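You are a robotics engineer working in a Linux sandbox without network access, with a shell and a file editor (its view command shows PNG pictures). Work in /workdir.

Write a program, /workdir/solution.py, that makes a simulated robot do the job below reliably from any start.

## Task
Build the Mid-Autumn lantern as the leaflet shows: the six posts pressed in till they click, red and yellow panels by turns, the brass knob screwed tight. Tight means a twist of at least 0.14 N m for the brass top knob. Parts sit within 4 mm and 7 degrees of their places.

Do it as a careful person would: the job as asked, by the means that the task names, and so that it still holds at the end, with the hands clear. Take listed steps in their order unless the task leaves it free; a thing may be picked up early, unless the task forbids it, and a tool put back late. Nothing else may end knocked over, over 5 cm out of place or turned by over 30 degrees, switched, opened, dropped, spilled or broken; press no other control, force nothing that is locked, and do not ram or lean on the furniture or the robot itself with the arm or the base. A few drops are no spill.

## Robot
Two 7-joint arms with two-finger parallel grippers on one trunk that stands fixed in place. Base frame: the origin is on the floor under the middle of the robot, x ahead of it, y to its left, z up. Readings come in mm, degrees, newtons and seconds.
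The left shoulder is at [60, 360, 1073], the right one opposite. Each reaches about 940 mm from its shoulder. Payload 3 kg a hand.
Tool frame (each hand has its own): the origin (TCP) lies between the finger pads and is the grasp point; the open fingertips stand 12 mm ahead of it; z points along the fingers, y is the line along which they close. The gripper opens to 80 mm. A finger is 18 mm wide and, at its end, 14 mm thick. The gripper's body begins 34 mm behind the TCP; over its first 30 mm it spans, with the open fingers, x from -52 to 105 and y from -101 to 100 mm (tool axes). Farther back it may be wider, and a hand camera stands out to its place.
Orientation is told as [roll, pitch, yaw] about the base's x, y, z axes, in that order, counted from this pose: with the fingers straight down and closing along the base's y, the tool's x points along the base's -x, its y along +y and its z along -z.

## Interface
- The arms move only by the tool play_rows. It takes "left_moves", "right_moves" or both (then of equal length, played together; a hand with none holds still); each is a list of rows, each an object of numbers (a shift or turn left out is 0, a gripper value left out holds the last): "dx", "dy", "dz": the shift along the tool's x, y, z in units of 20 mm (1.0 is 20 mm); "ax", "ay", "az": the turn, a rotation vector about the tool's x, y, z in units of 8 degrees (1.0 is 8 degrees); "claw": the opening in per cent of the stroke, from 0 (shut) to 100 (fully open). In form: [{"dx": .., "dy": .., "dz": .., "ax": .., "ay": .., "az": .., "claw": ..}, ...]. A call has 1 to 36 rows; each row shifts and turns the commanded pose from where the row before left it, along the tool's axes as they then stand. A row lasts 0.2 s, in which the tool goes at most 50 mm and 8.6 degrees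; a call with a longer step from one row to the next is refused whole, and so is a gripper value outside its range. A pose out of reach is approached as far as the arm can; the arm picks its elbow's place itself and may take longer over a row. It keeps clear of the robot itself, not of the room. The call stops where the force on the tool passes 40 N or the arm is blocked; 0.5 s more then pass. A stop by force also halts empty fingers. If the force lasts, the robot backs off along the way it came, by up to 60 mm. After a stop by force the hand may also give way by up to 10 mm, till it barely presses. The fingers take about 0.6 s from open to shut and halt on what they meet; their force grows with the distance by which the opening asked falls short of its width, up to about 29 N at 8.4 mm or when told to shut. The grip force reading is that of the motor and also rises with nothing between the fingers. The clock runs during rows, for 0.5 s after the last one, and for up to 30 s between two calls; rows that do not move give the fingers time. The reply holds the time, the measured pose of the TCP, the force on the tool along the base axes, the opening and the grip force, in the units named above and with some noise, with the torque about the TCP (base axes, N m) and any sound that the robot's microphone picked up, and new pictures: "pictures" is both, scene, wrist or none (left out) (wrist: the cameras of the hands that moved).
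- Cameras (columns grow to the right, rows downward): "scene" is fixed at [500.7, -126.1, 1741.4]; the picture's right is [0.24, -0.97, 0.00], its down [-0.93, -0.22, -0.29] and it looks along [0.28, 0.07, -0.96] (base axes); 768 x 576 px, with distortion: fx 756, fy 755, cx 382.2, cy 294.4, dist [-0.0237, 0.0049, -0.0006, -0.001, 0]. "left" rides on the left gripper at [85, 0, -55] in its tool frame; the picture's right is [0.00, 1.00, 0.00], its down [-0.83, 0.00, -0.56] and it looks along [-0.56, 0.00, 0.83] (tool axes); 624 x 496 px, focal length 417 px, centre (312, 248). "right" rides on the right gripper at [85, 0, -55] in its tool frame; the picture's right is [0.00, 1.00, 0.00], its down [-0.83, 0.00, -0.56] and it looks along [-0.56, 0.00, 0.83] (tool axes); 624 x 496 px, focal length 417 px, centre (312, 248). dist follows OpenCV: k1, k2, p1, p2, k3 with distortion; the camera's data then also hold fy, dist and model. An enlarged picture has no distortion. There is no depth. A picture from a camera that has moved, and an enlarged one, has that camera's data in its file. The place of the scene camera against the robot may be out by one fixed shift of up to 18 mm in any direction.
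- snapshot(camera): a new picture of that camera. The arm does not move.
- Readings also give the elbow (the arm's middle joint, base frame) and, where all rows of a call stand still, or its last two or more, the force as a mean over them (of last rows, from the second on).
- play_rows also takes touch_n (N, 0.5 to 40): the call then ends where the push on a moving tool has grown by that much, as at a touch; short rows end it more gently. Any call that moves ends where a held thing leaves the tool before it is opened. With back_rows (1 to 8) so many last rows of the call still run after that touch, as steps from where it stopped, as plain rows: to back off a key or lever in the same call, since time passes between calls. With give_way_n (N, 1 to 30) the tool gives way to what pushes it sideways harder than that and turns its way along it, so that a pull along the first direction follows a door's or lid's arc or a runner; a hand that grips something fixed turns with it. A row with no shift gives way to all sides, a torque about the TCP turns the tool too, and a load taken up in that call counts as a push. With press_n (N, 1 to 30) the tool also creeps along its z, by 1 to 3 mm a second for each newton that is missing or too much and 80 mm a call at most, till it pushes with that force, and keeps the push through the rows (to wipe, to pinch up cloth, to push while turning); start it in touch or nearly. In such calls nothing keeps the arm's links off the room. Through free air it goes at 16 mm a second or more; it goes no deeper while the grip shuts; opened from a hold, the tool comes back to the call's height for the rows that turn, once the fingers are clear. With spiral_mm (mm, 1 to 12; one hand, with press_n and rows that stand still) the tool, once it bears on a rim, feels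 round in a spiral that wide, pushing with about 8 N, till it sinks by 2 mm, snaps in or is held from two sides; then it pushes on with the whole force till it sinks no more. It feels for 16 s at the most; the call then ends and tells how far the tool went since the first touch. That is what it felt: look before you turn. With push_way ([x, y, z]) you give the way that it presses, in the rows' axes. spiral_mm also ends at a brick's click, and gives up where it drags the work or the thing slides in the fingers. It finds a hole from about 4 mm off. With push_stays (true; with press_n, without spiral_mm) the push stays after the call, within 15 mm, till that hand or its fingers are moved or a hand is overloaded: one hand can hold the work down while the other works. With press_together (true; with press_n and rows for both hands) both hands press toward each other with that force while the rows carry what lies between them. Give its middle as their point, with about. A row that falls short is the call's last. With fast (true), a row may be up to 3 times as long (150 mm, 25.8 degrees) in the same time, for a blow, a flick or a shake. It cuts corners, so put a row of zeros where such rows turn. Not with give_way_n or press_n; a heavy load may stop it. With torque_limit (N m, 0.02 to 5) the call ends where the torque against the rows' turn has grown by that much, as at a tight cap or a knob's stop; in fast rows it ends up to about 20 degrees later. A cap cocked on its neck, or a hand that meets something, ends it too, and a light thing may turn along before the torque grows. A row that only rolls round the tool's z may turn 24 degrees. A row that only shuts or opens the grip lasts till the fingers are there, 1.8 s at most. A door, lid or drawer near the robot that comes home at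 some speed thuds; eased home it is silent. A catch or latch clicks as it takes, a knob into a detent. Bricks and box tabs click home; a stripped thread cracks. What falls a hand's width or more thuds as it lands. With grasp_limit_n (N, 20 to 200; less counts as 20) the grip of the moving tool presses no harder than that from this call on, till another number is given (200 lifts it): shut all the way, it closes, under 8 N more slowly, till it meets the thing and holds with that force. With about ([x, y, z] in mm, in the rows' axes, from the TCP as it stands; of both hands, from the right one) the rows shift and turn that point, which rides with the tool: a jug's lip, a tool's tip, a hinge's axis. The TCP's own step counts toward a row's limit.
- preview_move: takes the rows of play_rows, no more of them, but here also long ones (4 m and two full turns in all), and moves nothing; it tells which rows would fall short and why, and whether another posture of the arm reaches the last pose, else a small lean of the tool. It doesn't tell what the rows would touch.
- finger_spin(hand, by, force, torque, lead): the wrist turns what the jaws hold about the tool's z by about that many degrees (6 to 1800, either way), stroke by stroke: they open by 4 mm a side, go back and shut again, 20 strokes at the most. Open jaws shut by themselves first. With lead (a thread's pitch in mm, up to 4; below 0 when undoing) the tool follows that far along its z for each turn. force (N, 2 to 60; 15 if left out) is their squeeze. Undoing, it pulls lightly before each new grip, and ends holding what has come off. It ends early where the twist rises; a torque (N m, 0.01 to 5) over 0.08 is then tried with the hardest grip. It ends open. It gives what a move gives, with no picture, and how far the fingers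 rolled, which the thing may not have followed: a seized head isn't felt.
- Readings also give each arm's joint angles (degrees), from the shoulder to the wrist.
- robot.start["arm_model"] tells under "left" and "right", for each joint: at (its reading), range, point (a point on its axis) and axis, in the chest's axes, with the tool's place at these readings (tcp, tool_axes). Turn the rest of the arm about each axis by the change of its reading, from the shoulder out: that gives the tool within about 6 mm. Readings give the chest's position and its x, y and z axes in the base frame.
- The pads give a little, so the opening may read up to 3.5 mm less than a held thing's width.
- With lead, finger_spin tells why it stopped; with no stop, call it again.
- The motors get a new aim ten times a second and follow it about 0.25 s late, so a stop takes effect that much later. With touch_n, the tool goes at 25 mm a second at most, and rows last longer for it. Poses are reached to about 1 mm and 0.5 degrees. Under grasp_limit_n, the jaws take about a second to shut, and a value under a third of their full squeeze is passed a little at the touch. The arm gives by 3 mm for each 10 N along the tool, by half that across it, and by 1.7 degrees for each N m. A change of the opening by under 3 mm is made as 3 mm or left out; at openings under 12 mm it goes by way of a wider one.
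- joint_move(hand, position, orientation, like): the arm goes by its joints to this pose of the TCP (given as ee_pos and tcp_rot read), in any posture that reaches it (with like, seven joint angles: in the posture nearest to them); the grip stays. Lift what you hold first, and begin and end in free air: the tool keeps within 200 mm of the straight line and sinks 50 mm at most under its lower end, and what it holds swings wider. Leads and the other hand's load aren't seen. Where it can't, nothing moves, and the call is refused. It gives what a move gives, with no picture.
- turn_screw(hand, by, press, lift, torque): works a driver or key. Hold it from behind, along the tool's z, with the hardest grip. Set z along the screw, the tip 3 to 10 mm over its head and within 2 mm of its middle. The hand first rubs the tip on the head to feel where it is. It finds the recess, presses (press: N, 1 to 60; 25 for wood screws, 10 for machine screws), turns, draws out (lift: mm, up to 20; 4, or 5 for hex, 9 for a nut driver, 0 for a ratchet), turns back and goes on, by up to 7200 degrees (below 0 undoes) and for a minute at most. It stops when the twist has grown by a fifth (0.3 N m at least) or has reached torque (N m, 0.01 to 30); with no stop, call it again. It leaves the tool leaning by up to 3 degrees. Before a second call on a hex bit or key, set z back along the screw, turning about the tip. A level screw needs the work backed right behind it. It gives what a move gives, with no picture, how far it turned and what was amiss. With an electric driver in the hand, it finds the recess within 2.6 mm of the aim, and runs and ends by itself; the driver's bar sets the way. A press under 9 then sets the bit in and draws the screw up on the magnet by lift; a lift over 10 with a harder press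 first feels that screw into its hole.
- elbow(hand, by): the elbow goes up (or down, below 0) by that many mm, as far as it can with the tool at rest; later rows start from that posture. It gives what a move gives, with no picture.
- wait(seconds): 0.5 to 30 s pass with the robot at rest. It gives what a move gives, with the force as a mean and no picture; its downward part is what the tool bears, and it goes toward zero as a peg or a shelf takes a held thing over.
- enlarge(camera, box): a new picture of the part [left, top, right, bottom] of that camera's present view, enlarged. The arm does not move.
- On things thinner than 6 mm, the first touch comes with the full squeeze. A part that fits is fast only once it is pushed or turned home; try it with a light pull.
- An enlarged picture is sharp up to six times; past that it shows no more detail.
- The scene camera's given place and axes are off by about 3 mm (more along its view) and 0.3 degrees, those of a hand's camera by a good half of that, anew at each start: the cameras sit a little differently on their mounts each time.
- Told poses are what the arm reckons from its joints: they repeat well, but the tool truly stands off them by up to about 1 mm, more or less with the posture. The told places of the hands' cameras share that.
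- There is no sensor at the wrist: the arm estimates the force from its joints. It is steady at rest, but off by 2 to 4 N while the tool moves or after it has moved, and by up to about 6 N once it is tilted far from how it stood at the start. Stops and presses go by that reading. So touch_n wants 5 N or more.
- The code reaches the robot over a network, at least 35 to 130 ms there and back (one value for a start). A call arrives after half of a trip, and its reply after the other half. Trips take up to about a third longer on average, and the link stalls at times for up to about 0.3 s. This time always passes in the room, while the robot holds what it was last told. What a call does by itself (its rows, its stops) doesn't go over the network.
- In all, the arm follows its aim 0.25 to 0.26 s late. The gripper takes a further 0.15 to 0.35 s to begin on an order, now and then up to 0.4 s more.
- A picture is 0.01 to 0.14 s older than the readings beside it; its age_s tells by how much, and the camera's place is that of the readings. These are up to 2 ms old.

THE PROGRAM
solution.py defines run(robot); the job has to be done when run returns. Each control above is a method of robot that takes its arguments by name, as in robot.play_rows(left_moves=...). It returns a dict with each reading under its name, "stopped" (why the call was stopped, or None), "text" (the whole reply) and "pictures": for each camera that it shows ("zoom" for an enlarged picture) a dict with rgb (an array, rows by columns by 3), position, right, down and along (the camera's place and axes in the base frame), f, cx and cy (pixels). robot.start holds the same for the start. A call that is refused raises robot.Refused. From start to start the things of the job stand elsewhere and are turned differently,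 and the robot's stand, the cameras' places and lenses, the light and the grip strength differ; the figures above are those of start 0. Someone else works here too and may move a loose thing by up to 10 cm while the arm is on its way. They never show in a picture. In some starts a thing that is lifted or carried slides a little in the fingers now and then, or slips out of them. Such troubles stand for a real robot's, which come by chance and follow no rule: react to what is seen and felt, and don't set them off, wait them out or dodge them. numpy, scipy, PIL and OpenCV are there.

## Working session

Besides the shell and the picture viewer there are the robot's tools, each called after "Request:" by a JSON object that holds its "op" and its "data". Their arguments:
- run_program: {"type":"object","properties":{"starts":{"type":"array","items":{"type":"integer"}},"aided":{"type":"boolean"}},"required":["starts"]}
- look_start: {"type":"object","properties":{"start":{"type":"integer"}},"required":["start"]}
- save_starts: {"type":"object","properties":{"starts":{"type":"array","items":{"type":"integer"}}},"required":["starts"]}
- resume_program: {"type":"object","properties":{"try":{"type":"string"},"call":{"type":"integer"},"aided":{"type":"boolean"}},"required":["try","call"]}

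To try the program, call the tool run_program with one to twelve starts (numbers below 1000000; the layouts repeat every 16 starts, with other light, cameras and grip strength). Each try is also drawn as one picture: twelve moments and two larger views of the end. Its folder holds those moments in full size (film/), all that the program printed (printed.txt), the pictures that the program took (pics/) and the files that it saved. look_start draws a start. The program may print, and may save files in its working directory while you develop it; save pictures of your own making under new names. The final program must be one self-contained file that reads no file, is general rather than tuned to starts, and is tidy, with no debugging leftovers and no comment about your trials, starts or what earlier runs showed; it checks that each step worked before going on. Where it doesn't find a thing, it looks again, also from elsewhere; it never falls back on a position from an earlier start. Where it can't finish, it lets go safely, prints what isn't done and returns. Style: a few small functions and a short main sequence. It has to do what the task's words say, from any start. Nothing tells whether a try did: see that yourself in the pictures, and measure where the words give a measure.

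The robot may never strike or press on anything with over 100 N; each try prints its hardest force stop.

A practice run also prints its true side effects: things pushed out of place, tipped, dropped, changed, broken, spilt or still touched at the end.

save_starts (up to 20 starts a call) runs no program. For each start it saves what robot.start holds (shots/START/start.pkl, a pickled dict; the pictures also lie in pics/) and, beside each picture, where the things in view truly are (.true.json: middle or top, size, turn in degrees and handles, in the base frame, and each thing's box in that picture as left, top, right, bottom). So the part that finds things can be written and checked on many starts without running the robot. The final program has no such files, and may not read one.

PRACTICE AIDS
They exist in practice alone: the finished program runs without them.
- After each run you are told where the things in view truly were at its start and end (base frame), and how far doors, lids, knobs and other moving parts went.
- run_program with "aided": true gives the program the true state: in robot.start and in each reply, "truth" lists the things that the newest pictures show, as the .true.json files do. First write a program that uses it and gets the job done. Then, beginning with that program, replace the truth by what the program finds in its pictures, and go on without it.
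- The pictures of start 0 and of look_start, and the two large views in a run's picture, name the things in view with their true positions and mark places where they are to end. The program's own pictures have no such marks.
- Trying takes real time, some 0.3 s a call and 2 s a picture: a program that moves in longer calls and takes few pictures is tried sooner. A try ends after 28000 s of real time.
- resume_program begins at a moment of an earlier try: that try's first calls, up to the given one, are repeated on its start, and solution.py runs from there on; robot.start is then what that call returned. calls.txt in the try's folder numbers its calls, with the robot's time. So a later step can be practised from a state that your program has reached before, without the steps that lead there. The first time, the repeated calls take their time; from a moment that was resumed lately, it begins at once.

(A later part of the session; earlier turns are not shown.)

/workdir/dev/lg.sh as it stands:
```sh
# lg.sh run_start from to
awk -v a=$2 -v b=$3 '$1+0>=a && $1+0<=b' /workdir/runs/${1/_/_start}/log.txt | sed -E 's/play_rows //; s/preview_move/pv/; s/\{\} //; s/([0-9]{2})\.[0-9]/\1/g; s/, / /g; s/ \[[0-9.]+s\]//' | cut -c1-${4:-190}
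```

```bash
cd /workdir && ls runs | tail -15; ls runs/050_104 | head -60; bash dev/lg.sh 050_104 550 700 | cut -c1-220
```

```text
049_start97
049_start98
049_start99
050_start104
050_start105
050_start106
050_start107
050_start108
050_start109
050_start110
050_start111
050_start112
050_start113
050_start114
050_start115
550 l enlarge 0 {'camera': 'left' 'box': [335 282 469 389]} ['stopped' '4.64 times; it has an f cx and cy of its own']
551 l pv 2 every row is in reach
552 l 6 t1020 [517 367 982] [-0.2 33 171] F[2.3 0.7 -0.2] w79 g0.1 q[-133 18 118 157 -62 2.4 -144]  
553 l 3 t1021 [517 367 982] [-0.1 33 171] F[2.5 0.7 -0.3] w79 g0.2 q[-133 18 118 157 -62 2.5 -144]  
554 l enlarge 0 {'camera': 'left' 'box': [338 103 467 206]} ['stopped' '4.82 times; it has an f cx and cy of its own']
555 l 34 t1040 [479 449 1080] [0.0 0.0 -0.1] F[-0.2 -0.5 -1.0] w79 g0.1 q[-139 31 132 138 -24 66 8.1]  
556 l joint_move 0 {'hand': 'left' 'position': [480 450 1080] 'orientation': [0 0 0] 'like': [0 -20 0 140 0 60 0]} t1045 [480 449 1079] [0.0 0.3 -0.2] F[1.8 0.8 -1.2] w79 g0.1 q[-4.9 -20 -6.
557 l pv 5 every row is in reach
558 l pv 6 every row is in reach
559 l 10 t1048 [622 284 955] [0.1 -0.2 -51] F[-0.3 1.7 -1.0] w79 g0.1 q[6.7 11 1.0 122 -0.2 46 -43]  
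560 l enlarge 0 {'camera': 'left' 'box': [255 72 363 159]} ['stopped' '5.70 times; it has an f cx and cy of its own']
561 l 3 t1049 [622 284 955] [0.1 -0.2 -51] F[-0.7 1.8 -1.1] w36 g0.2 q[6.7 11 1.0 122 -0.2 46 -43]  
562 l 10 {'touch_n': 12} t1058 [622 284 769] [0.5 -0.4 -46] F[0.1 0.7 1.5] w36 g0.0 q[7.4 33 0.2 122 -0.6 23 -38]  
563 l 4 {'touch_n': 6} t1060 [623 284 736] [0.5 -0.4 -46] F[-0.6 -0.1 1.7] w36 g0.0 q[7.3 38 0.3 120 -0.7 20 -38]  
564 l 3 t1062 [623 284 736] [0.5 -0.4 -46] F[-0.3 0.0 1.6] w20 g45 q[7.3 38 0.3 120 -0.7 20 -38]  
565 l 4 t1063 [623 284 762] [0.1 -0.2 -46] F[-0.2 -0.1 -1.0] w20 g44 q[7.0 34 0.5 121 -0.7 23 -38]  
566 l 15 t1065 [627 192 961] [0.4 0.1 -35] F[0.0 1.4 -0.9] w0.0 g34 q[13 14 3.7 116 -1.8 49 -17] stopped in row 8 (left hand): the held thing left the tool; the commanded pose is now the mea
567 l 3 t1066 [627 192 961] [0.3 0.1 -35] F[0.1 1.5 -0.9] w4.1 g0.1 q[13 14 3.7 116 -1.7 49 -17]  
568 l 3 t1068 [627 192 965] [0.3 0.1 -35] F[0.1 1.0 -2.3] w4.1 g0.1 q[13 14 3.7 116 -1.7 49 -17]  
569 l 10 t1070 [479 449 1080] [0.1 0.0 -0.2] F[0.1 -0.4 -1.3] w4.1 g0.1 q[-2.3 -21 -9.1 139 -3.8 61 -9.2]  
570 r 7 t1072 [599 -294 1084] [-0.1 9.7 -0.2] F[0.8 -0.2 -2.0] w10 g0.0 q[3.3 4.4 3.4 109 0.8 76 6.6]  
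571 r 3 t1074 [600 -295 1084] [0.0 9.9 -0.2] F[1.2 0.3 -1.8] w79 g0.1 q[3.2 4.6 3.3 109 1.0 76 6.4]  
572 r snapshot 0 {'camera': 'right'} ['stopped' 'taken']
573 r 8 t1077 [599 -54 1084] [0.0 9.9 -0.2] F[-0.1 -0.3 -1.1] w79 g0.0 q[17 18 12 91 1.0 79 29]  
574 r 3 t1078 [599 -54 1084] [0.0 9.9 -0.2] F[-0.1 -0.4 -1.1] w79 g0.0 q[17 18 12 91 1.0 79 29]  
575 r snapshot 0 {'camera': 'right'} ['stopped' 'taken']
576 r 13 t1081 [479 -450 1079] [-0.2 -0.1 0.0] F[0.0 0.2 -0.7] w79 g0.0 q[-3.2 -21 -8.3 139 -3.6 61 -9.2]  
577 l 12 t1084 [599 84 1084] [-0.1 10 0.0] F[-0.5 0.1 -0.2] w4.1 g0.0 q[15 15 11 94 1.6 78 26]  
578 l 3 t1086 [599 84 1084] [-0.1 10 0.0] F[-0.5 0.2 0.2] w79 g0.1 q[15 15 11 94 1.6 78 26]  
579 l snapshot 0 {'camera': 'left'} ['stopped' 'taken']
580 l 8 t1089 [600 325 1085] [-0.2 10 0.0] F[-1.2 0.6 -0.6] w79 g0.1 q[1.9 4.2 1.6 109 0.7 76 3.3]  
581 l 3 t1090 [600 324 1084] [-0.1 10 0.0] F[-1.2 0.2 -0.6] w79 g0.1 q[1.9 4.2 1.6 109 0.7 76 3.3]  
582 l snapshot 0 {'camera': 'left'} ['stopped' 'taken']
583 l pv 11 every row is in reach
584 l 36 t1098 [496 153 966] [0.0 34 163] F[1.4 0.8 0.0] w79 g0.0 q[-20 -7.1 36 154 -55 -4.2 -122]  
585 l 2 t1099 [497 153 965] [0.0 33 163] F[1.2 1.2 -0.2] w79 g0.1 q[-19 -6.9 36 154 -55 -4.1 -122]  
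586 l 3 t1101 [497 153 965] [0.0 33 163] F[1.4 1.2 -0.2] w79 g0.1 q[-19 -6.9 36 154 -55 -4.1 -122]  
587 l snapshot 0 {'camera': 'left'} ['stopped' 'taken']
588 l pv 2 every row is in reach
589 l 6 t1102 [640 111 965] [0.0 33 163] F[0.7 1.1 -1.4] w79 g0.0 q[-19 19 38 124 -64 11 -121]  
590 l 3 t1104 [640 111 965] [0.0 33 163] F[0.8 1.3 -1.3] w79 g0.1 q[-19 19 38 124 -64 11 -121]  
591 l snapshot 0 {'camera': 'left'} ['stopped' 'taken']
592 l pv 2 every row is in reach
593 l 6 t1106 [682 253 965] [0.0 33 163] F[0.9 0.6 -0.7] w79 g0.0 q[-40 22 45 126 -52 6.8 -148]  
594 l 3 t1107 [681 253 965] [0.0 33 163] F[1.1 0.2 -0.4] w79 g0.1 q[-40 22 45 126 -52 6.8 -148]  
595 l snapshot 0 {'camera': 'left'} ['stopped' 'taken']
596 l pv 2 every row is in reach
597 l 6 t1109 [539 295 966] [0.0 33 163] F[2.2 0.5 0.0] w79 g0.0 q[-108 11 102 152 -63 -2.8 -140]  
598 l 3 t1110 [539 295 966] [0.0 33 163] F[2.2 0.6 0.1] w79 g0.0 q[-108 11 102 152 -63 -2.8 -140]  
599 l snapshot 0 {'camera': 'left'} ['stopped' 'taken']
600 l 35 t1138 [480 449 1079] [0.0 -0.1 0.1] F[0.7 0.0 -1.7] w79 g0.0 q[-139 31 132 138 -24 66 8.3]  
601 l joint_move 0 {'hand': 'left' 'position': [480 450 1080] 'orientation': [0 0 0] 'like': [0 -20 0 140 0 60 0]} t1143 [480 450 1080] [0.2 0.2 0.1] F[0.3 0.2 -0.8] w79 g0.1 q[-4.5 -20 -7.0
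602 l pv 11 every row is in reach
603 l 36 t1151 [498 167 982] [0.1 34 165] F[0.5 1.5 0.6] w79 g0.1 q[5.0 -9.3 10 155 -49 -1.4 -129]  
604 l 3 t1153 [498 167 982] [0.1 34 165] F[0.7 1.2 0.9] w79 g0.0 q[5.1 -9.3 10 155 -49 -1.4 -129]  
605 l enlarge 0 {'camera': 'left' 'box': [155 105 287 210]} ['stopped' '4.72 times; it has an f cx and cy of its own']
606 l pv 2 every row is in reach
607 l 6 t1154 [642 128 983] [0.1 34 165] F[0.6 0.8 -0.4] w79 g0.1 q[4.6 12 13 129 -39 5.7 -139]  
608 l 3 t1156 [642 128 983] [0.1 34 165] F[0.7 0.4 -0.3] w79 g0.0 q[4.6 12 13 129 -39 5.7 -139]  
609 l enlarge 0 {'camera': 'left' 'box': [151 284 290 394]} ['stopped' '4.49 times; it has an f cx and cy of its own']
610 l pv 2 every row is in reach
611 l 6 t1158 [680 272 983] [0.1 34 165] F[1.3 1.1 0.0] w79 g0.0 q[-29 14 34 131 -18 3.1 -174]  
612 l 3 t1159 [680 271 983] [0.1 34 165] F[1.7 1.2 0.1] w79 g0.0 q[-29 14 34 131 -18 3.1 -174]  
613 l enlarge 0 {'camera': 'left' 'box': [332 284 471 395]} ['stopped' '4.47 times; it has an f cx and cy of its own']
614 l pv 2 every row is in reach
615 l 6 t1161 [536 310 982] [0.1 34 165] F[1.5 1.4 -0.1] w79 g0.0 q[-137 11 138 159 -13 -3.7 -181]  
616 l 3 t1162 [536 310 983] [0.1 34 165] F[1.5 1.3 -0.1] w79 g0.0 q[-137 12 138 159 -13 -3.7 -181]  
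617 l enlarge 0 {'camera': 'left' 'box': [336 106 467 210]} ['stopped' '4.76 times; it has an f cx and cy of its own']
618 l 35 t1200 [479 449 1079] [-0.1 -0.3 -0.4] F[0.6 0.3 -1.1] w79 g0.1 q[-138 32 131 138 -26 66 8.8]  
619 l joint_move 0 {'hand': 'left' 'position': [480 450 1080] 'orientation': [0 0 0] 'like': [0 -20 0 140 0 60 0]} t1205 [480 449 1079] [0.0 0.1 0.1] F[0.4 -0.3 -0.8] w79 g0.1 q[-5.2 -20 -6.
620 l pv 6 every row is in reach
621 l pv 8 every row is in reach
622 l 11 t1208 [625 212 956] [0.0 -0.1 -58] F[0.3 2.0 -1.2] w79 g0.0 q[9.8 14 4.9 118 -1.5 47 -43]  
623 l 3 t1210 [625 212 955] [0.0 -0.1 -58] F[0.2 2.0 -1.2] w35 g0.0 q[9.8 14 4.9 118 -1.5 47 -43]  
624 l 10 {'touch_n': 12} t1218 [625 212 767] [0.0 -0.1 -58] F[0.6 0.9 -0.4] w35 g0.0 q[10 35 3.6 117 -4.5 26 -41]  
625 l 4 {'touch_n': 6} t1220 [625 212 735] [0.0 -0.1 -58] F[0.9 1.0 0.7] w35 g0.1 q[10 40 3.2 116 -5.0 23 -40]  
626 l 3 t1222 [625 212 735] [0.0 -0.1 -58] F[0.9 0.7 0.9] w20 g45 q[10 40 3.2 116 -5.0 23 -40]  
627 l 4 t1223 [626 213 760] [0.0 -0.1 -58] F[0.4 0.5 -2.1] w20 g45 q[10 36 3.6 117 -4.8 25 -40]  
628 l 17 t1225 [624 221 960] [0.1 0.1 -71] F[0.5 0.5 -0.5] w0.0 g31 q[6.6 13 7.5 118 -2.4 48 -55] stopped in row 8 (left hand): the held thing left the tool; the commanded pose is now the me
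629 l 3 t1227 [624 221 960] [0.1 0.1 -71] F[0.5 0.4 -0.6] w4.1 g0.2 q[6.6 13 7.5 118 -2.4 48 -55]  
630 l 3 t1228 [624 221 965] [0.1 0.1 -71] F[0.7 1.1 -1.2] w4.1 g0.0 q[6.6 12 7.5 118 -2.3 48 -55]  
631 l 13 t1231 [479 450 1079] [-0.1 0.2 -0.3] F[0.8 0.0 -0.9] w4.1 g0.1 q[-8.3 -20 -3.6 139 -1.3 61 -11]  
632 r 6 t1233 [600 -364 1085] [-0.1 10 -0.2] F[0.6 0.9 -1.2] w79 g0.2 q[1.9 4.1 -2.4 109 0.0 76 -0.3]  
633 r 3 t1234 [600 -364 1084] [-0.1 10 -0.2] F[0.9 1.5 -1.7] w79 g0.1 q[1.9 4.2 -2.4 109 0.0 76 -0.3]  
634 r snapshot 0 {'camera': 'right'} ['stopped' 'taken']
635 r 8 t1237 [599 -124 1085] [-0.1 10 -0.2] F[1.6 0.1 -1.5] w79 g0.0 q[14 12 8.4 98 2.1 78 22]  
636 r 3 t1238 [599 -124 1085] [-0.1 10 -0.2] F[1.6 0.2 -1.5] w79 g0.0 q[14 12 8.4 98 2.1 78 22]  
637 r snapshot 0 {'camera': 'right'} ['stopped' 'taken']
638 r 11 t1241 [480 -449 1080] [0.1 0.0 -0.1] F[0.2 0.1 -1.7] w79 g0.3 q[-1.7 -21 -9.6 139 -3.8 61 -8.8]  
639 l 14 t1244 [599 15 1084] [0.0 9.7 -0.1] F[-0.3 0.6 -0.6] w4.1 g0.0 q[14 22 19 86 -2.0 80 34]  
640 l 3 t1246 [600 15 1084] [0.0 9.7 -0.1] F[-0.5 0.2 -0.9] w79 g0.0 q[14 22 19 86 -2.0 80 34]  
641 l snapshot 0 {'camera': 'left'} ['stopped' 'taken']
642 l 8 t1248 [599 255 1084] [0.0 10 -0.1] F[0.4 -0.3 -1.4] w79 g0.1 q[-0.2 5.8 11 107 0.8 76 10]  
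643 l 3 t1250 [599 255 1084] [0.0 10 -0.1] F[0.4 -0.2 -1.1] w79 g0.0 q[-0.2 5.8 11 107 0.8 76 10]  
644 l snapshot 0 {'camera': 'left'} ['stopped' 'taken']
645 l pv 11 every row is in reach
646 l 36 t1258 [496 174 966] [0.0 33 166] F[1.9 1.1 0.1] w79 g0.0 q[-20 -9.9 38 159 -30 -6.1 -143]  
647 l 1 t1259 [496 174 966] [0.0 33 166] F[2.0 1.0 -0.1] w79 g0.0 q[-20 -9.9 38 159 -30 -6.1 -143]  
648 l 3 t1260 [496 174 966] [0.0 33 166] F[1.9 1.0 0.0] w79 g0.0 q[-20 -9.9 38 159 -30 -6.0 -143]  
649 l snapshot 0 {'camera': 'left'} ['stopped' 'taken']
650 l pv 2 every row is in reach
651 l 6 t1263 [641 137 966] [0.0 33 166] F[2.5 1.8 -0.5] w79 g0.1 q[-133 -14 155 133 6.0 0.6 -175]  
652 l 3 t1264 [641 137 966] [0.0 33 166] F[2.5 2.0 -0.7] w79 g0.1 q[-133 -14 155 133 5.9 0.5 -175]  
653 l snapshot 0 {'camera': 'left'} ['stopped' 'taken']
654 l pv 2 left hand would fall short: row 1 2 (row 1: joint 3 7 at its end (1 is at the shoulder); short by 51 mm and 1.0 degrees; another posture of the ar
655 l pv 3 left hand would fall short: row 2 (row 2: joint 3 7 at its end (1 is at the shoulder); short by 75 mm and 0.0 degrees; another posture of the arm r
656 l 35 t1287 [479 450 1079] [0.1 0.2 -0.1] F[0.9 0.6 -0.1] w79 g0.1 q[-139 31 132 138 -25 66 8.2]  
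657 l joint_move 0 {'hand': 'left' 'position': [480 450 1080] 'orientation': [0 0 0] 'like': [0 -20 0 140 0 60 0]} t1292 [480 449 1080] [0.0 0.1 -0.2] F[-0.5 0.2 -2.4] w79 g0.1 q[-4.7 -20 -6
658 l pv 11 every row is in reach
659 l 36 t1300 [578 56 977] [0.0 34 156] F[1.9 0.2 -0.6] w79 g0.1 q[32 8.8 -5.6 135 -31 2.2 -145]  
660 l 2 t1301 [578 56 977] [0.0 33 156] F[1.5 0.1 -0.8] w79 g0.1 q[31 8.8 -5.4 135 -31 2.4 -145]  
661 l 3 t1302 [576 56 979] [0.0 33 156] F[2.4 0.7 -0.8] w79 g0.2 q[32 8.5 -5.4 135 -31 2.5 -145]  
662 l 3 t1303 [576 56 979] [0.0 33 156] F[2.4 0.7 -0.7] w79 g0.2 q[32 8.5 -5.4 135 -31 2.5 -145]  
663 l enlarge 0 {'camera': 'left' 'box': [157 104 289 208]} ['stopped' '4.73 times; it has an f cx and cy of its own']
664 l pv 2 every row is in reach
665 l 6 t1305 [712 -3.1 979] [0.1 34 156] F[1.1 1.9 -1.2] w79 g0.0 q[25 29 3.3 104 -17 12 -159]  
666 l 3 t1307 [712 -3.0 979] [0.1 34 156] F[1.0 1.9 -1.0] w79 g0.1 q[25 29 3.3 104 -17 12 -159]  
667 l enlarge 0 {'camera': 'left' 'box': [155 287 287 392]} ['stopped' '4.72 times; it has an f cx and cy of its own']
668 l pv 2 every row is in reach
669 l 6 t1308 [771 132 979] [0.1 34 156] F[2.5 1.2 -0.5] w79 g0.0 q[1.8 30 16 105 -11 12 -178]  
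670 l 3 t1310 [771 132 979] [0.1 34 156] F[2.7 1.4 -0.3] w79 g0.0 q[1.8 30 16 105 -11 12 -178]  
671 l enlarge 0 {'camera': 'left' 'box': [336 288 468 393]} ['stopped' '4.72 times; it has an f cx and cy of its own']
672 l pv 2 every row is in reach
673 l 6 t1311 [635 192 979] [-0.1 34 156] F[1.1 1.2 -0.3] w79 g0.1 q[-16 9.9 32 137 -0.4 0.4 -189]  
674 l 3 t1313 [635 192 979] [-0.1 34 156] F[1.4 1.0 -0.2] w79 g0.1 q[-16 9.9 32 137 -0.4 0.4 -189]  
675 l enlarge 0 {'camera': 'left' 'box': [338 106 469 211]} ['stopped' '4.72 times; it has an f cx and cy of its own']
676 l 36 t1333 [480 450 1080] [0.1 -0.2 0.0] F[1.7 -0.4 -0.7] w79 g0.1 q[-26 -21 13 139 5.6 61 -16]  
677 r 7 t1335 [599 -329 1084] [0.0 9.9 0.0] F[0.1 0.6 -2.2] w79 g0.1 q[4.9 4.0 -1.9 109 0.7 76 2.8]  
678 r 3 t1336 [599 -329 1084] [0.0 9.9 0.0] F[0.0 0.5 -2.2] w79 g0.1 q[4.9 4.0 -1.9 109 0.7 76 2.8]  
679 r snapshot 0 {'camera': 'right'} ['stopped' 'taken']
680 r 8 t1338 [598 -89 1084] [0.0 9.9 0.0] F[0.0 0.8 -1.3] w79 g0.1 q[17 14 8.6 95 2.2 78 25]  
681 r 3 t1339 [598 -89 1084] [0.0 9.9 0.0] F[0.0 0.7 -1.2] w79 g0.0 q[17 14 8.6 95 2.2 78 25]  
682 r snapshot 0 {'camera': 'right'} ['stopped' 'taken']
683 r 12 t1342 [479 -450 1079] [-0.2 0.2 0.3] F[0.2 0.2 -2.0] w79 g0.0 q[-0.6 -21 -10 139 -4.6 61 -8.6]  
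684 l 13 t1346 [599 49 1085] [-0.2 9.8 -0.1] F[0.5 1.0 -1.0] w79 g0.1 q[-3.6 21 38 90 -7.9 80 35]  
685 l 3 t1347 [599 49 1086] [-0.2 9.7 -0.1] F[0.7 1.2 -0.9] w79 g0.1 q[-3.7 21 38 90 -7.9 80 35]  
686 l snapshot 0 {'camera': 'left'} ['stopped' 'taken']
687 l 8 t1349 [599 290 1085] [-0.2 9.7 -0.1] F[0.2 -0.9 -1.6] w79 g0.0 q[-21 5.1 28 109 -1.0 76 8.2]  
688 l 3 t1350 [599 290 1085] [-0.2 9.7 -0.1] F[0.4 -1.0 -1.6] w79 g0.2 q[-21 5.1 28 109 -1.0 76 8.2]  
689 l snapshot 0 {'camera': 'left'} ['stopped' 'taken']
690 l 7 t1354 [480 450 1080] [0.1 0.4 0.0] F[1.3 0.6 -0.4] w79 g0.0 q[-30 -21 16 138 6.7 62 -17]  
691 r 3 t1355 [480 -450 1079] [0.1 -0.2 -0.2] F[1.2 -0.2 -1.2] w79 g0.1 q[-0.6 -21 -10 139 -4.2 61 -8.4]  ls: cannot access 'runs/050_104': No such file or directory
```

```bash
cd /workdir && ls runs/050_start104 | head -70; tail -40 runs/050_start104/printed.txt | cut -c1-200; cat dev/pics.py; cat src/a_geometry.py src/c_shapes.py
```

```text
calls.txt
f0016.jpg
f0018.jpg
f0020.jpg
f0022.jpg
f0027.jpg
f0036.jpg
f0037.jpg
f0047.jpg
f0048.jpg
f0052.jpg
f0061.jpg
f0062.jpg
f0072.jpg
f0073.jpg
f0078.jpg
f0136.jpg
f0138.jpg
f0140.jpg
f0142.jpg
f0146.jpg
f0154.jpg
f0155.jpg
f0167.jpg
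f0168.jpg
f0172.jpg
f0180.jpg
f0181.jpg
f0194.jpg
f0195.jpg
f0199.jpg
f0207.jpg
f0208.jpg
f0221.jpg
f0222.jpg
f0227.jpg
f0235.jpg
f0236.jpg
f0250.jpg
f0251.jpg
f0255.jpg
f0263.jpg
f0264.jpg
f0277.jpg
f0278.jpg
f0282.jpg
f0290.jpg
f0291.jpg
f0304.jpg
f0305.jpg
f0310.jpg
f0319.jpg
f0320.jpg
f0330.jpg
f0331.jpg
f0337.jpg
f0345.jpg
f0346.jpg
f0356.jpg
f0357.jpg
f0362.jpg
f0370.jpg
f0371.jpg
f0382.jpg
f0386.jpg
f0394.jpg
f0406.jpg
f0410.jpg
f0418.jpg
f0419.jpg
Could not screw the knob tight: the left arm did not get there: stopped in row 8 (left hand): the held thing left the tool; the co call 566
Could not screw the knob tight: the left arm did not get there: stopped in row 8 (left hand): the held thing left the tool; the co call 628
Could not screw the knob tight: there is no way to carry the knob. call 675
Could not screw the knob tight: there is no way to carry the knob. call 689
Not done: screw the knob tight. call 691
exec(open('/workdir/dev/load.py').read())
def f(run,n):
    g=glob.glob(f'runs/{run}/f{n:04d}.jpg')
    return np.array(Image.open(g[0])) if g else view(run,n).raw
a=sys.argv[3:]
sheet([f(x.split(':')[0].replace('_','_start'),int(x.split(':')[1])) for x in a],'tmp/m.png',int(sys.argv[1]),float(sys.argv[2]))
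"""Builds the Mid-Autumn lantern: candle, drum, posts, panels, frame, roof, knob.

Lengths are in mm and angles in degrees. The place of a thing is a 4x4 matrix whose origin
is the middle of its foot. A pose of a hand is (x, y, z, yaw, pitch, roll).
"""
import itertools
from collections import namedtuple
from contextlib import suppress

import cv2
import numpy as np
from numpy.linalg import inv, norm
from scipy.optimize import least_squares
from scipy.spatial import KDTree
from scipy.spatial.transform import Rotation

TABLE, TABLE_EDGE = 720.0, 540.0  # height of its top, and x of its front
SIXTHS = range(0, 360, 60)
NOWHERE = np.zeros((0, 3))


class Trouble(Exception):
    """A step did not work."""


class NoWay(Trouble):
    """There is no room or reach for a move; nothing has been touched."""


# ---------------------------------------------------------------- geometry

def place(x=0.0, y=0.0, z=0.0, yaw=0.0, pitch=0.0, roll=0.0):
    matrix = np.eye(4)
    matrix[:3, :3] = Rotation.from_euler("xyz", [roll, pitch, yaw], degrees=True).as_matrix()
    matrix[:3, 3] = x, y, z
    return matrix


def places(points, turns):
    matrices = np.tile(np.eye(4), (len(points), 1, 1))
    matrices[:, :3, 3], matrices[:, :3, :3] = points, turns.as_matrix()
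    return matrices


def tool(pose):
    return place(*pose) @ np.diag([-1.0, 1.0, -1.0, 1.0])


def apply(matrix, points):
    return np.asarray(points, float) @ matrix[:3, :3].T + matrix[:3, 3]


def heading(vector):
    return np.degrees(np.arctan2(vector[1], vector[0]))


def tilt(at):
    return np.degrees(np.arccos(np.clip(at[2, 2], -1, 1)))


def wrap(angle, period=360):
    return (angle + period / 2) % period - period / 2


def polar(radius, angle, z=0.0):
    angle = np.radians(angle)
    return np.stack(np.broadcast_arrays(radius * np.cos(angle), radius * np.sin(angle), z), -1)


def ring(radius, z, count=12, start=0):
    return polar(radius, start + np.arange(count) * 360 / count, z)


def grid(xs, ys, zs):
    return np.array(list(itertools.product(*map(np.atleast_1d, (xs, ys, zs)))), float)


def unit(vectors):
    return vectors / (norm(vectors, axis=-1, keepdims=True) + 1e-9)



# ---------------------------------------------------------------- finding a part that lies any way round

def dots(*points, facing=(0, 0, 0)):
    return edges(np.vstack(points), 0, 0, facing=facing)


def band(radius, z, count=12):
    return circle(radius, z, 0, count, side=1)


def faces(model):
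    """The same on both faces of a panel."""
    model[:, 10:] = 0, 1, 0
    return np.vstack([model, turned(model, place(yaw=180))])


def panel_shape(silk):
    return [("red", silk, faces(dots(grid((-16, 16), 1, (17, 32, 48, 68, 84, 99)), grid(0, 1, (17, 37, 79, 99))))),
            ("red", -silk, faces(dots(grid((-5, 5), 1, (53, 63)), grid(0, 1, (27, 58, 89))))),
            ("gold", 0.5, dots(grid((-18, 0, 18), 0, (6, 110)))),
            ("edge", 2, faces(np.vstack([line((x, 2, 4), (x, 2, 112), 0, 7) for x in (-24, 24)]
                                        + [line((-20, 2, z), (20, 2, z), 0, 4) for z in (0, 116)])))]


# name: [(colour or "edge", weight, edges)]
SHAPES = {
    "candle": [("brass", 1, dots(grid(0, 0, (35, 50, 65, 78)))), ("gold", -0.5, dots(ring(13, 7, 6))),
               ("edge", 2, rod(9, 28, 81, 0, 7)), ("edge", 1, rod(19, 3, 11, 0, 2)),
               ("edge", 2, np.vstack([band(19, 0), band(19, 14), band(9, 84, 8)]))],
    "drum": [("red", 1, np.vstack([band(27, 2.5), band(27, 59.5)])),
             ("brass", 1, np.vstack([band(27, 65), dots(ring(18, 67, 6), facing=(0, 0, 1))])),
             ("edge", 2, rod(27, 3, 64, 0, 7)), ("edge", 2, np.vstack([band(27, 0), band(27, 67)]))],
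    "knob": [("gold", 2, dots(ring(6, 4, 3), ring(6, 14, 3, 60), grid(0, 0, (22, 25, 28)))),
             ("gold", -1.5, rod(15, 0, 30, 0, 5)), ("edge", 2, rod(11, 2, 16, 0, 4)),
             ("edge", 2, np.vstack([band(11, 0), circle(11, 18, 0, 12)])),
             ("edge", 0.5, np.vstack([rod(4, 26, 26.1, 0, 1), rod(2.5, 29, 29.1, 0, 1)]))],
    "post": [("gold", 2, dots(grid(0, 0, np.linspace(3, 126, 9)))), ("edge", 3, rod(6, 4, 116, 0, 10)),
             ("gold", -0.5, rod(9, 10, 110, 0, 5)),
             ("gold", -0.5, np.vstack([rod(5, 127, 131, 0, 2), rod(2, -7, -4, 0, 2)])),
             ("edge", 0.5, rod(3.4, 123, 126, 0, 2)),
             ("edge", 1, np.vstack([band(6, z, 8) for z in (0, 40, 84, 120)]))],
    "base": [("red", 1, dots(ring(45, 17))), ("brass", 1, six(dots(ring(8, 29, 3) + (68, 0, 0)))),
             ("edge", 2, six(np.vstack([circle(9.3, 29, 0, 4, (68, 0, 0)), line((72, 19, 17), (52, 54, 17), 0, 2)])))],
    "frame": [("red", 2, dots(ring(20, 7, 6), ring(40, 7, 6), ring(60, 7, 6), ring(59, 7, 6, 30))),
              ("red", -1, dots(ring(38, 4, 6, 30), ring(76, 4, 6, 30))),
              ("edge", 2, six(line((60, 24, 8), (51, 40, 8), 0, 2)))],
    "roof": [("green", 2, dots(np.vstack([ring(73, 5, 11), ring(50, 16, 7)]))), ("brass", 1, dots(ring(8, 42, 4))),
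             ("edge", 2, circle(79, 3, 0, 17)), ("edge", 1, circle(13, 42, 0, 8))],
    **{f"panel {i}": panel_shape(1 if i < 3 else -1) for i in range(6)},
}


class Scene:
    """A view in which to look for a thing, with the depth of the known things that may hide it."""

    def __init__(self, view, cloud):
        self.view, self.fields = view, {}
        pixels, depth = view.pixels(cloud), (cloud - view.eye) @ view.axes[2]
        shown = view.shows(pixels) & (depth > 50)
        self.depth = np.full(view.size[::-1], 1e4, "f4")
        np.minimum.at(self.depth, tuple(pixels[shown, ::-1].round().astype(int).T), depth[shown])
        self.depth = cv2.erode(self.depth, np.ones([int(view.f / 48)] * 2))
        down, across = (np.indices(self.depth.shape) - view.centre[::-1, None, None]) / view.f
        self.depth[(down > 0.27) & (abs(across) > 0.36)] = 0

    def edge_field(self, blur):
        """For each pixel a complex number: its size tells how clear an edge is, its angle is twice the normal's."""
        if blur not in self.fields:
            width = blur * self.view.f / 350
            smooth = cv2.GaussianBlur(np.log(self.view.rgb), (0, 0), width)
            field = ((np.gradient(smooth, axis=1) + 1j * np.gradient(smooth, axis=0)) ** 2).sum(2) * (1 + width ** 2)
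            self.fields[blur] = field / (np.sqrt(abs(field)) + 0.05) ** 2
        return self.fields[blur]

    def match(self, colour, model, at, blur):
        pixels, normals, scale = outline(self.view, model, at)
        u, v = np.moveaxis(np.clip(pixels + 0.5, 0, self.view.size - 1).astype(int), -1, 0)
        if colour == "edge":
            found = (self.edge_field(blur)[v, u] * (normals @ (1, -1j)) ** 2).real
        else:
            found = self.view.colours[colour][v, u]
        return np.where(scale * (self.depth[v, u] + 15) > self.view.f, found, np.nan)


def resemblance(scenes, shape, at, blur):
    """For each of the places: how well the shape matches the scenes there."""
    score = 0
    for colour, weight, model in shape:
        found = np.hstack([scene.match(colour, model, at, blur) for scene in scenes])
        least = len(model) * (0.8 if model[:, 10:].any() else 2)
        score += weighed(found, weight, least)
    return score / sum(abs(weight) for _, weight, _ in shape)


def anneal(scenes, name, known, tried, posture, freedom):
    """Varies the best of the tried places less and less. Gives how well the best one matches, and the thing's place."""
    chance = np.random.default_rng(0)
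    shape = [(*mark, turned(model, posture)) for *mark, model in SHAPES.get(name) or SHAPES[kind(name)]]
    body = apply(posture, chance.choice(BULK[kind(name)], 40) * grid((1, 0.5), (1, 0.5), [1] * 10))
    for spread in np.geomspace(8, 0.3, 12):
        blur = 3.5 if spread > 4 else 2 if spread > 1.5 else 0.7
        scores = np.hstack([resemblance(scenes, shape, tried[i:i + 2000], blur) for i in range(0, len(tried), 2000)])
        keep = np.argsort(-scores)[:3000]
        points = body @ tried[keep, :3, :3].swapaxes(1, 2) + tried[keep, None, :3, 3]
        inside = (known.query(points, distance_upper_bound=5)[0] < 3.5) | (points[..., 2] < TABLE - 2)
        aloft, inverted = np.maximum(tried[keep, 2, 3] - TABLE - 80, 0) / 1200, tried[keep, 2, 2] < 0
        scores = scores[keep] - 0.5 * inside.mean(1) - (aloft if kind(name) in LYING else inverted)
        best = tried[keep[np.argsort(-scores)[:int((15 + 35 * freedom[0]) * spread)]]]
        shifts, turns = chance.normal(size=(2, 30 * len(best), 3)) * chance.random((2, 30 * len(best), 1)) * spread
        changes = places(shifts * (1, 1, 2), Rotation.from_rotvec(turns * freedom * 1.5 / norm(body, axis=1).max()))
        changes[::7] = changes[::7] @ place(yaw=180, roll=180 * freedom[0])
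        tried = np.vstack([best, np.repeat(best, 30, 0) @ changes])
    return scores.max() - 0.03 * freedom[0], best[0] @ posture


def unexplained(views, area, known):
    """The points over the area at which all views show something other than the table and the known things."""
    spots = grid(np.arange(*area[0], 5), np.arange(*area[1], 5), np.arange(TABLE + 3, TABLE + 210, 5))
    bare = np.array([view.colour("bare", spots) for view in views])
    apart = known.query(spots, distance_upper_bound=9)[0] > 5
    return spots[(np.nansum(1 - bare, 0) > 1.5) & (np.nansum(bare, 0) < 0.5) & apart]


def hunt(views, name, guess, reach, cloud):
    """Tries a thing standing, lying and aslant within reach of a guess. Gives its place and how well it matches."""
    chance, scenes, known = np.random.default_rng(0), [Scene(view, cloud) for view in views], KDTree(cloud)
    spots = unexplained(views, around(bulk(name, guess).mean(0), reach), known) if len(views) > 1 else NOWHERE
    if not len(spots):
        return guess, 0
    middle = place(z=-BULK[kind(name)][:, 2].max() / 2)
    postures = [middle]
    if kind(name) in LYING:
        postures.append(place(*-LYING[kind(name)][:3, 3]) @ LYING[kind(name)] @ middle)
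    level = places(chance.choice(spots, 30000), Rotation.from_rotvec(chance.random((30000, 3)) * (0, 0, 2 * np.pi)))
    aslant = places(chance.choice(spots, 100000), Rotation.random(100000, chance))
    aslant[0] = guess @ inv(middle)
    found = [anneal(scenes, name, known, level, posture, (0, 0, 1)) for posture in postures]
    found.append(anneal(scenes, name, known, aslant, middle, (1, 1, 1)))
    print("      postures", [round(score, 2) for score, _ in found])
    score, at = max(found, key=lambda pair: pair[0])
    if abs(wrap(tilt(at), 180)) < 5:
        at = place(*at[:3, 3], heading(at[:, 0]), roll=180 * (tilt(at) > 90))
    height = bulk(name, at)[:, 2].min() - TABLE
    return place(z=-height * (height < 5)) @ at, score
```

```bash
cd /workdir && python dev/pics.py 3 0.8 050_104:663 050_104:667 050_104:671 050_104:675 050_104:686 050_104:689; cat dev/load.py | head -60; cat dev/dryfall.py; grep -n "LYING\|^BULK\|TURNS\|ROUND" -A3 src/c_parts.py | head -70
```

```text
import glob,sys
sys.path.insert(0,'/workdir/dev')
from data import *
from PIL import Image
for f in sorted(glob.glob('/workdir/src/[a-y]_*.py')): exec(compile(open(f).read(),f,'exec'))
def dots_(view,rgb,P,col=(0,255,255),r=1):
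    for u in view.pixels(np.array(P,float)): cv2.circle(rgb,tuple(int(a) for a in np.clip(u,-99,9999)*16),int(r*16),col,-1,cv2.LINE_AA,4)
def sheet(ims,name,cols=3,sc=.8):
    ims=[cv2.resize(i,(int(624*sc),int(496*sc)),interpolation=cv2.INTER_AREA) for i in ims]
    while len(ims)%cols: ims.append(ims[0]*0)
    Image.fromarray(np.vstack([np.hstack(ims[i:i+cols]) for i in range(0,len(ims),cols)])).save(name)
def view(run,n,mount=None):
    p,w,m=pickle.load(open(glob.glob(f'/workdir/runs/{run}*/v{n:04d}.pkl')[0],'rb')); p['rgb']=cv2.imdecode(p['rgb'],1)
    v=View(p,w,m if mount is None else mount); v.raw=p['rgb']; return v
def overlay(v,model,M):
    im=v.raw.copy(); px,n,s=outline(v,model,M)
    for u in px[s>0]: cv2.circle(im,tuple(int(a) for a in np.clip(u,-99,9999)*16),20,(0,255,255),-1,cv2.LINE_AA,4)
    return im
def rpy(M): return Rotation.from_matrix(M[:3,:3]).as_euler('xyz',degrees=True)
np.set_printoptions(precision=2, suppress=True, linewidth=200, legacy='1.25')
def surv_views(s):
    sv=survey(s); w={}
    out=[]
    for i,(h,p) in enumerate(sv):
        k=i//2; w.setdefault(k,table_colour(p)); v=View(p,w[k],np.zeros(6)); v.raw=p['rgb']; out.append(v)
    return out
class FakeRobot:
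    start={f'{s}_{k}':v for s,y in(('left',450),('right',-450)) for k,v in(('ee_pos',[480,y,1080]),('tcp_rot',[0,0,0]),('gripper_width',80),('joint angles',[0]*7))}

import re
def handstate(run,n):
    last=None
    for l in open(glob.glob(f'/workdir/runs/{run}*/log.txt')[0]):
        m=re.match(r'(\d+) (\w) play_rows.* t[\d.]+ (\[.*?\]) (\[.*?\]).* w([\d.]+)',l)
        if m and int(m[1])<n: last=tool([*eval(m[3]),*eval(m[4])[::-1]]),float(m[5])
    return last
def fingers_at(H,w): return apply(H, np.vstack([grid(*np.linspace(low, high, 5).T) for low, high in hand_boxes(w)[:6]]))
# dryfall.py kind count [layouts] : parts lying flat at random near their way
import sys; ARGS=sys.argv[1:]; __name__='x'; exec(open('/workdir/dev/dry.py').read())
def setup(S_,i):
    global S; S=S_
    R=Dry(); bench=R.bench=Bench(R); bench.things,bench.fence=pickle.load(open(f'/workdir/tmp/dry{S}.pkl','rb'))[i]
    bench.left.mount[:]=.01; bench.right.mount[:]=.01*(i>5); bench.unsure=set()
    return bench,list(itertools.chain(*(s.items() for s in stages(bench))))[i]
if ARGS:
  K,N=ARGS[0],int(ARGS[1]); ok=tot=0
  for S_ in [int(a) for a in ARGS[2:] if a!='-v']:
    rng=np.random.default_rng(S_)
    for n in range(N):
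        i=dict(candle=2,drum=3,post=rng.integers(6,12),panel=rng.integers(12,18),knob=20)[K]
        bench,(label,step)=setup(S_,i); name=step[1] if K!='knob' else 'knob'; tree=KDTree(bench.obstacles(name)[:,:2])
        a,b=bench.where(name)[:2,3],bench.where('base')[:2,3]
        while True:
            p=a+(b-a)*rng.random()**2+rng.normal(size=2)*70; yaw=rng.random()*360; at=place(*p,720,yaw)@LYING[K]; P=bulk(name,at)
            if tree.query(P[:,:2])[0].min()>5 and p[0]>550 and p[1]>bench.fence[:,1].min()-30 and p[1]<bench.fence[:,1].max()+30 and p[0]<bench.fence[:,0].max() and min(norm(p-bench.where(k)[:2,3]) for k in('base','frame'))>70: break
        bench.note(name,at); err,short,warn,t=do(bench,label,*step); ok+=not err; tot+=1
        if err or warn or verbose: print(S_,name,p.round(),round(yaw),'base',b[1].round(),short,err[:12],warn,t,'s',flush=True)
        else: print(f'[{short} {t}s]',end=' ')
  print('\n',K,ok,'of',tot)
95:BULK = {
96-    "rod": tube(2.5, 17, 204),
97-    "base": np.vstack([tube(77, 5, 29), ring(83, 17, 6), ring(45, 17, 30)]),
98-    "candle": np.vstack([tube(19, 0, 14), tube(9, 14, 84)]),
--
110:LYING = {"candle": place(42, 0, 20, pitch=-98), "drum": place(40, 0, 26.5, pitch=-90),
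111-         "knob": place(10, 0, 11, pitch=-90), "post": place(65, 0, 6, pitch=-90), "panel": place(0, 58, 2, roll=90)}
112-
113-# The turns after which a part looks the same.
114:ROUND = np.array([place(yaw=yaw) for yaw in range(0, 360, 15)])
115:TURNS = {"base": [place()], "frame": ROUND[::4],
116:         "panel": [turn @ end for turn in ROUND[::12] for end in (place(), place(z=116, pitch=180))]}
117-
118-
119-def kind(name):
```

View /workdir/tmp/m.png

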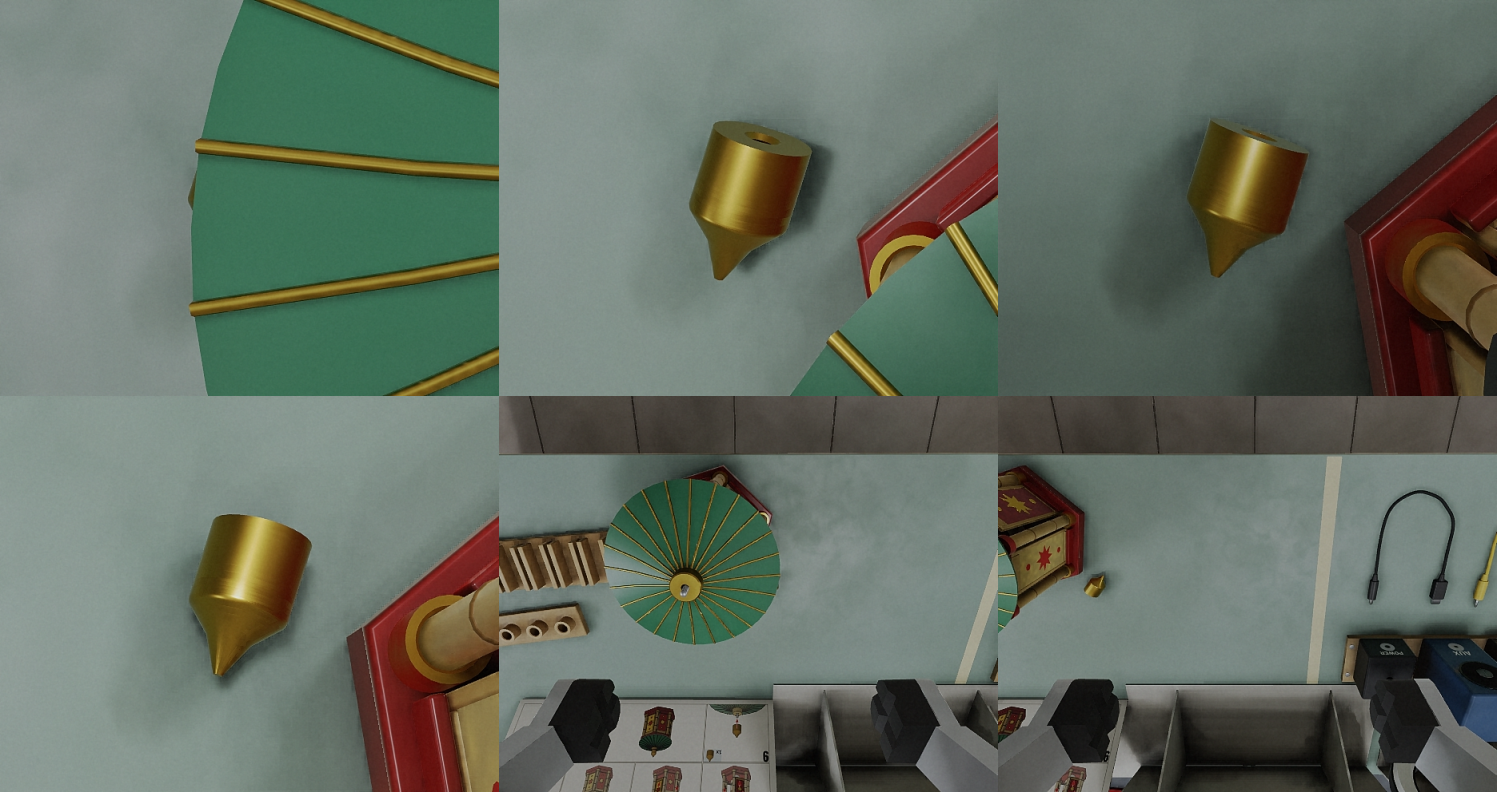

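```bash
cd /workdir && cp -r src tmp/src_050 && cat dev/dry.py && cat dev/resume.py && sed -n 90,124p src/c_parts.py && (time python dev/dryfall.py knob 6 0 1 2 3 4 5 6 7) 2>&1 | cut -c1-400 | tail -30
```

```text
< truncated: earlier output is in /tmp/bash_jobs.1000/e8f063874357/stdout >
} {np.array(R.ease[1])}' if R.ease[0]<0 else '')
    return err,short,warn,round(time.time()-t)
verbose='-v' in sys.argv
if __name__=='__main__':
  for S in [int(a) for a in sys.argv[1:] if a!='-v'] or range(16):
    R=Dry(); bench=R.bench=Bench(R); t=time.time(); out=[]; snaps={}
    for i,(label,step) in enumerate(itertools.chain(*(s.items() for s in stages(bench)))):
        snaps[i]=copy.deepcopy((bench.things,bench.fence))
        err,short,warn,_=do(bench,label,*step)
        if err or warn: print('  ',S,label,err,warn)
        if i in(2,3,4,20): out.append(short)
        if err: break
    pickle.dump(snaps,open(f'/workdir/tmp/dry{S}.pkl','wb'))
    print(S,'base',bench.where('base')[:2,3],'|'.join(out),'calls',R.calls,round(time.time()-t),'s',flush=True)
# resume.py run_start:dump:FIRST:LAST ... [extra .py files] : builds a dev solution that goes on from the matching dump; prints the call numbers
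import sys,pickle,glob,subprocess
import numpy as np
exec(open('/workdir/src/a_geometry.py').read()); states=[]
for arg in [a for a in sys.argv[1:] if ':' in a]:
    key,name,first,last=arg.split(':'); run,start=key.split('_'); path=glob.glob(f'/workdir/runs/{run}_*{start}*/{name}.pkl')[0]; d=pickle.load(open(path,'rb')); b=d['bench']
    if 'unsure' not in b:
        b['unsure']={'knob'}
        for k,v in b['lost'].items(): b['things'][k]=None,v
        b['lost']={k.replace('lying ','') for k in b['lost']}; b['holds_tried']=[]; b['upset']=name[1] in 'tl'
        if 'lying knob' in b['things']: c,at=b['things'].pop('lying knob'); b['things']['knob']=c,at@place(-9.5,0,11,pitch=90)
        lp=b.pop('last_pick')
        for h in d['hands']:
            h['pose']=np.r_[h['pose'],0]; h['last_pick']=None
            if lp and lp[0][0]==h['side']: (s,hold,p,q),c=lp; h['last_pick']=(hold[:6],111,np.r_[p,0],np.r_[q,0]),c
    states.append((np.r_[d['hands'][0]['pose'][:3],d['hands'][1]['pose'][:3]].tolist(),pickle.dumps(d),int(first),int(last))); print('resume',path.split('/')[3],'call',d['n'])
open('/workdir/tmp/state.py','w').write(f'''STATES={states!r}
def run(robot):
    global FIRST,LAST
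    _,d,FIRST,LAST=min(STATES,key=lambda s:norm(np.r_[robot.start['left_ee_pos'],robot.start['right_ee_pos']]-s[0])); job(restore(robot,pickle.loads(d)))
''')
subprocess.run(['python','dev/build.py','dev/hooks.py','src/z_main.py','dev/x10.py','tmp/state.py',*[a for a in sys.argv[1:] if ':' not in a]])

def slab(x, y, low, high):
    return box((-x, -y, low), (x, y, high))


BULK = {
    "rod": tube(2.5, 17, 204),
    "base": np.vstack([tube(77, 5, 29), ring(83, 17, 6), ring(45, 17, 30)]),
    "candle": np.vstack([tube(19, 0, 14), tube(9, 14, 84)]),
    "drum": np.vstack([tube(27, 0, 67), ring(17, 67, 20), tube(8, 67, 79)]),
    "frame": np.vstack([ring(77, 8, 6), ring(66, 8, 60), tube(11, 14, 14)] + [ring(r, 8, 6) for r in range(16, 75, 5)]),
    "roof": np.vstack([ring(r, 3 + (79 - r) * 0.42, int(r * 1.2)) for r in range(79, 15, -7)] + [tube(13, 29, 42)]),
    "knob": np.vstack([tube(11, 0, 19), tube(3, 24, 32)]),
    "post": np.vstack([tube(6, 0, 120), tube(3.4, 123, 126), ring(1.2, 131, 4)]),
    "panel": slab(24, 2, 0, 116),
    "post rack": np.vstack([slab(22, 127, 5.5, 12)] + [ring(10, 28, 8) + (0, y, 0) for y in POST_SEATS]),
    "panel rack": np.vstack([slab(35, 114, 5.5, 12), slab(28, 105, 32, 32)]),
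}

# How a fallen part lies, seen from the table under its middle.
LYING = {"candle": place(42, 0, 20, pitch=-98), "drum": place(40, 0, 26.5, pitch=-90),
         "knob": place(10, 0, 11, pitch=-90), "post": place(65, 0, 6, pitch=-90), "panel": place(0, 58, 2, roll=90)}

# The turns after which a part looks the same.
ROUND = np.array([place(yaw=yaw) for yaw in range(0, 360, 15)])
TURNS = {"base": [place()], "frame": ROUND[::4],
         "panel": [turn @ end for turn in ROUND[::12] for end in (place(), place(z=116, pitch=180))]}


def kind(name):
    return name.rstrip("0123456789 ")


def bulk(name, at):
    return apply(at, BULK[kind(name)])
Still running in the background as job /tmp/bash_jobs.1000/e8f063874357 (pid 8297).
```

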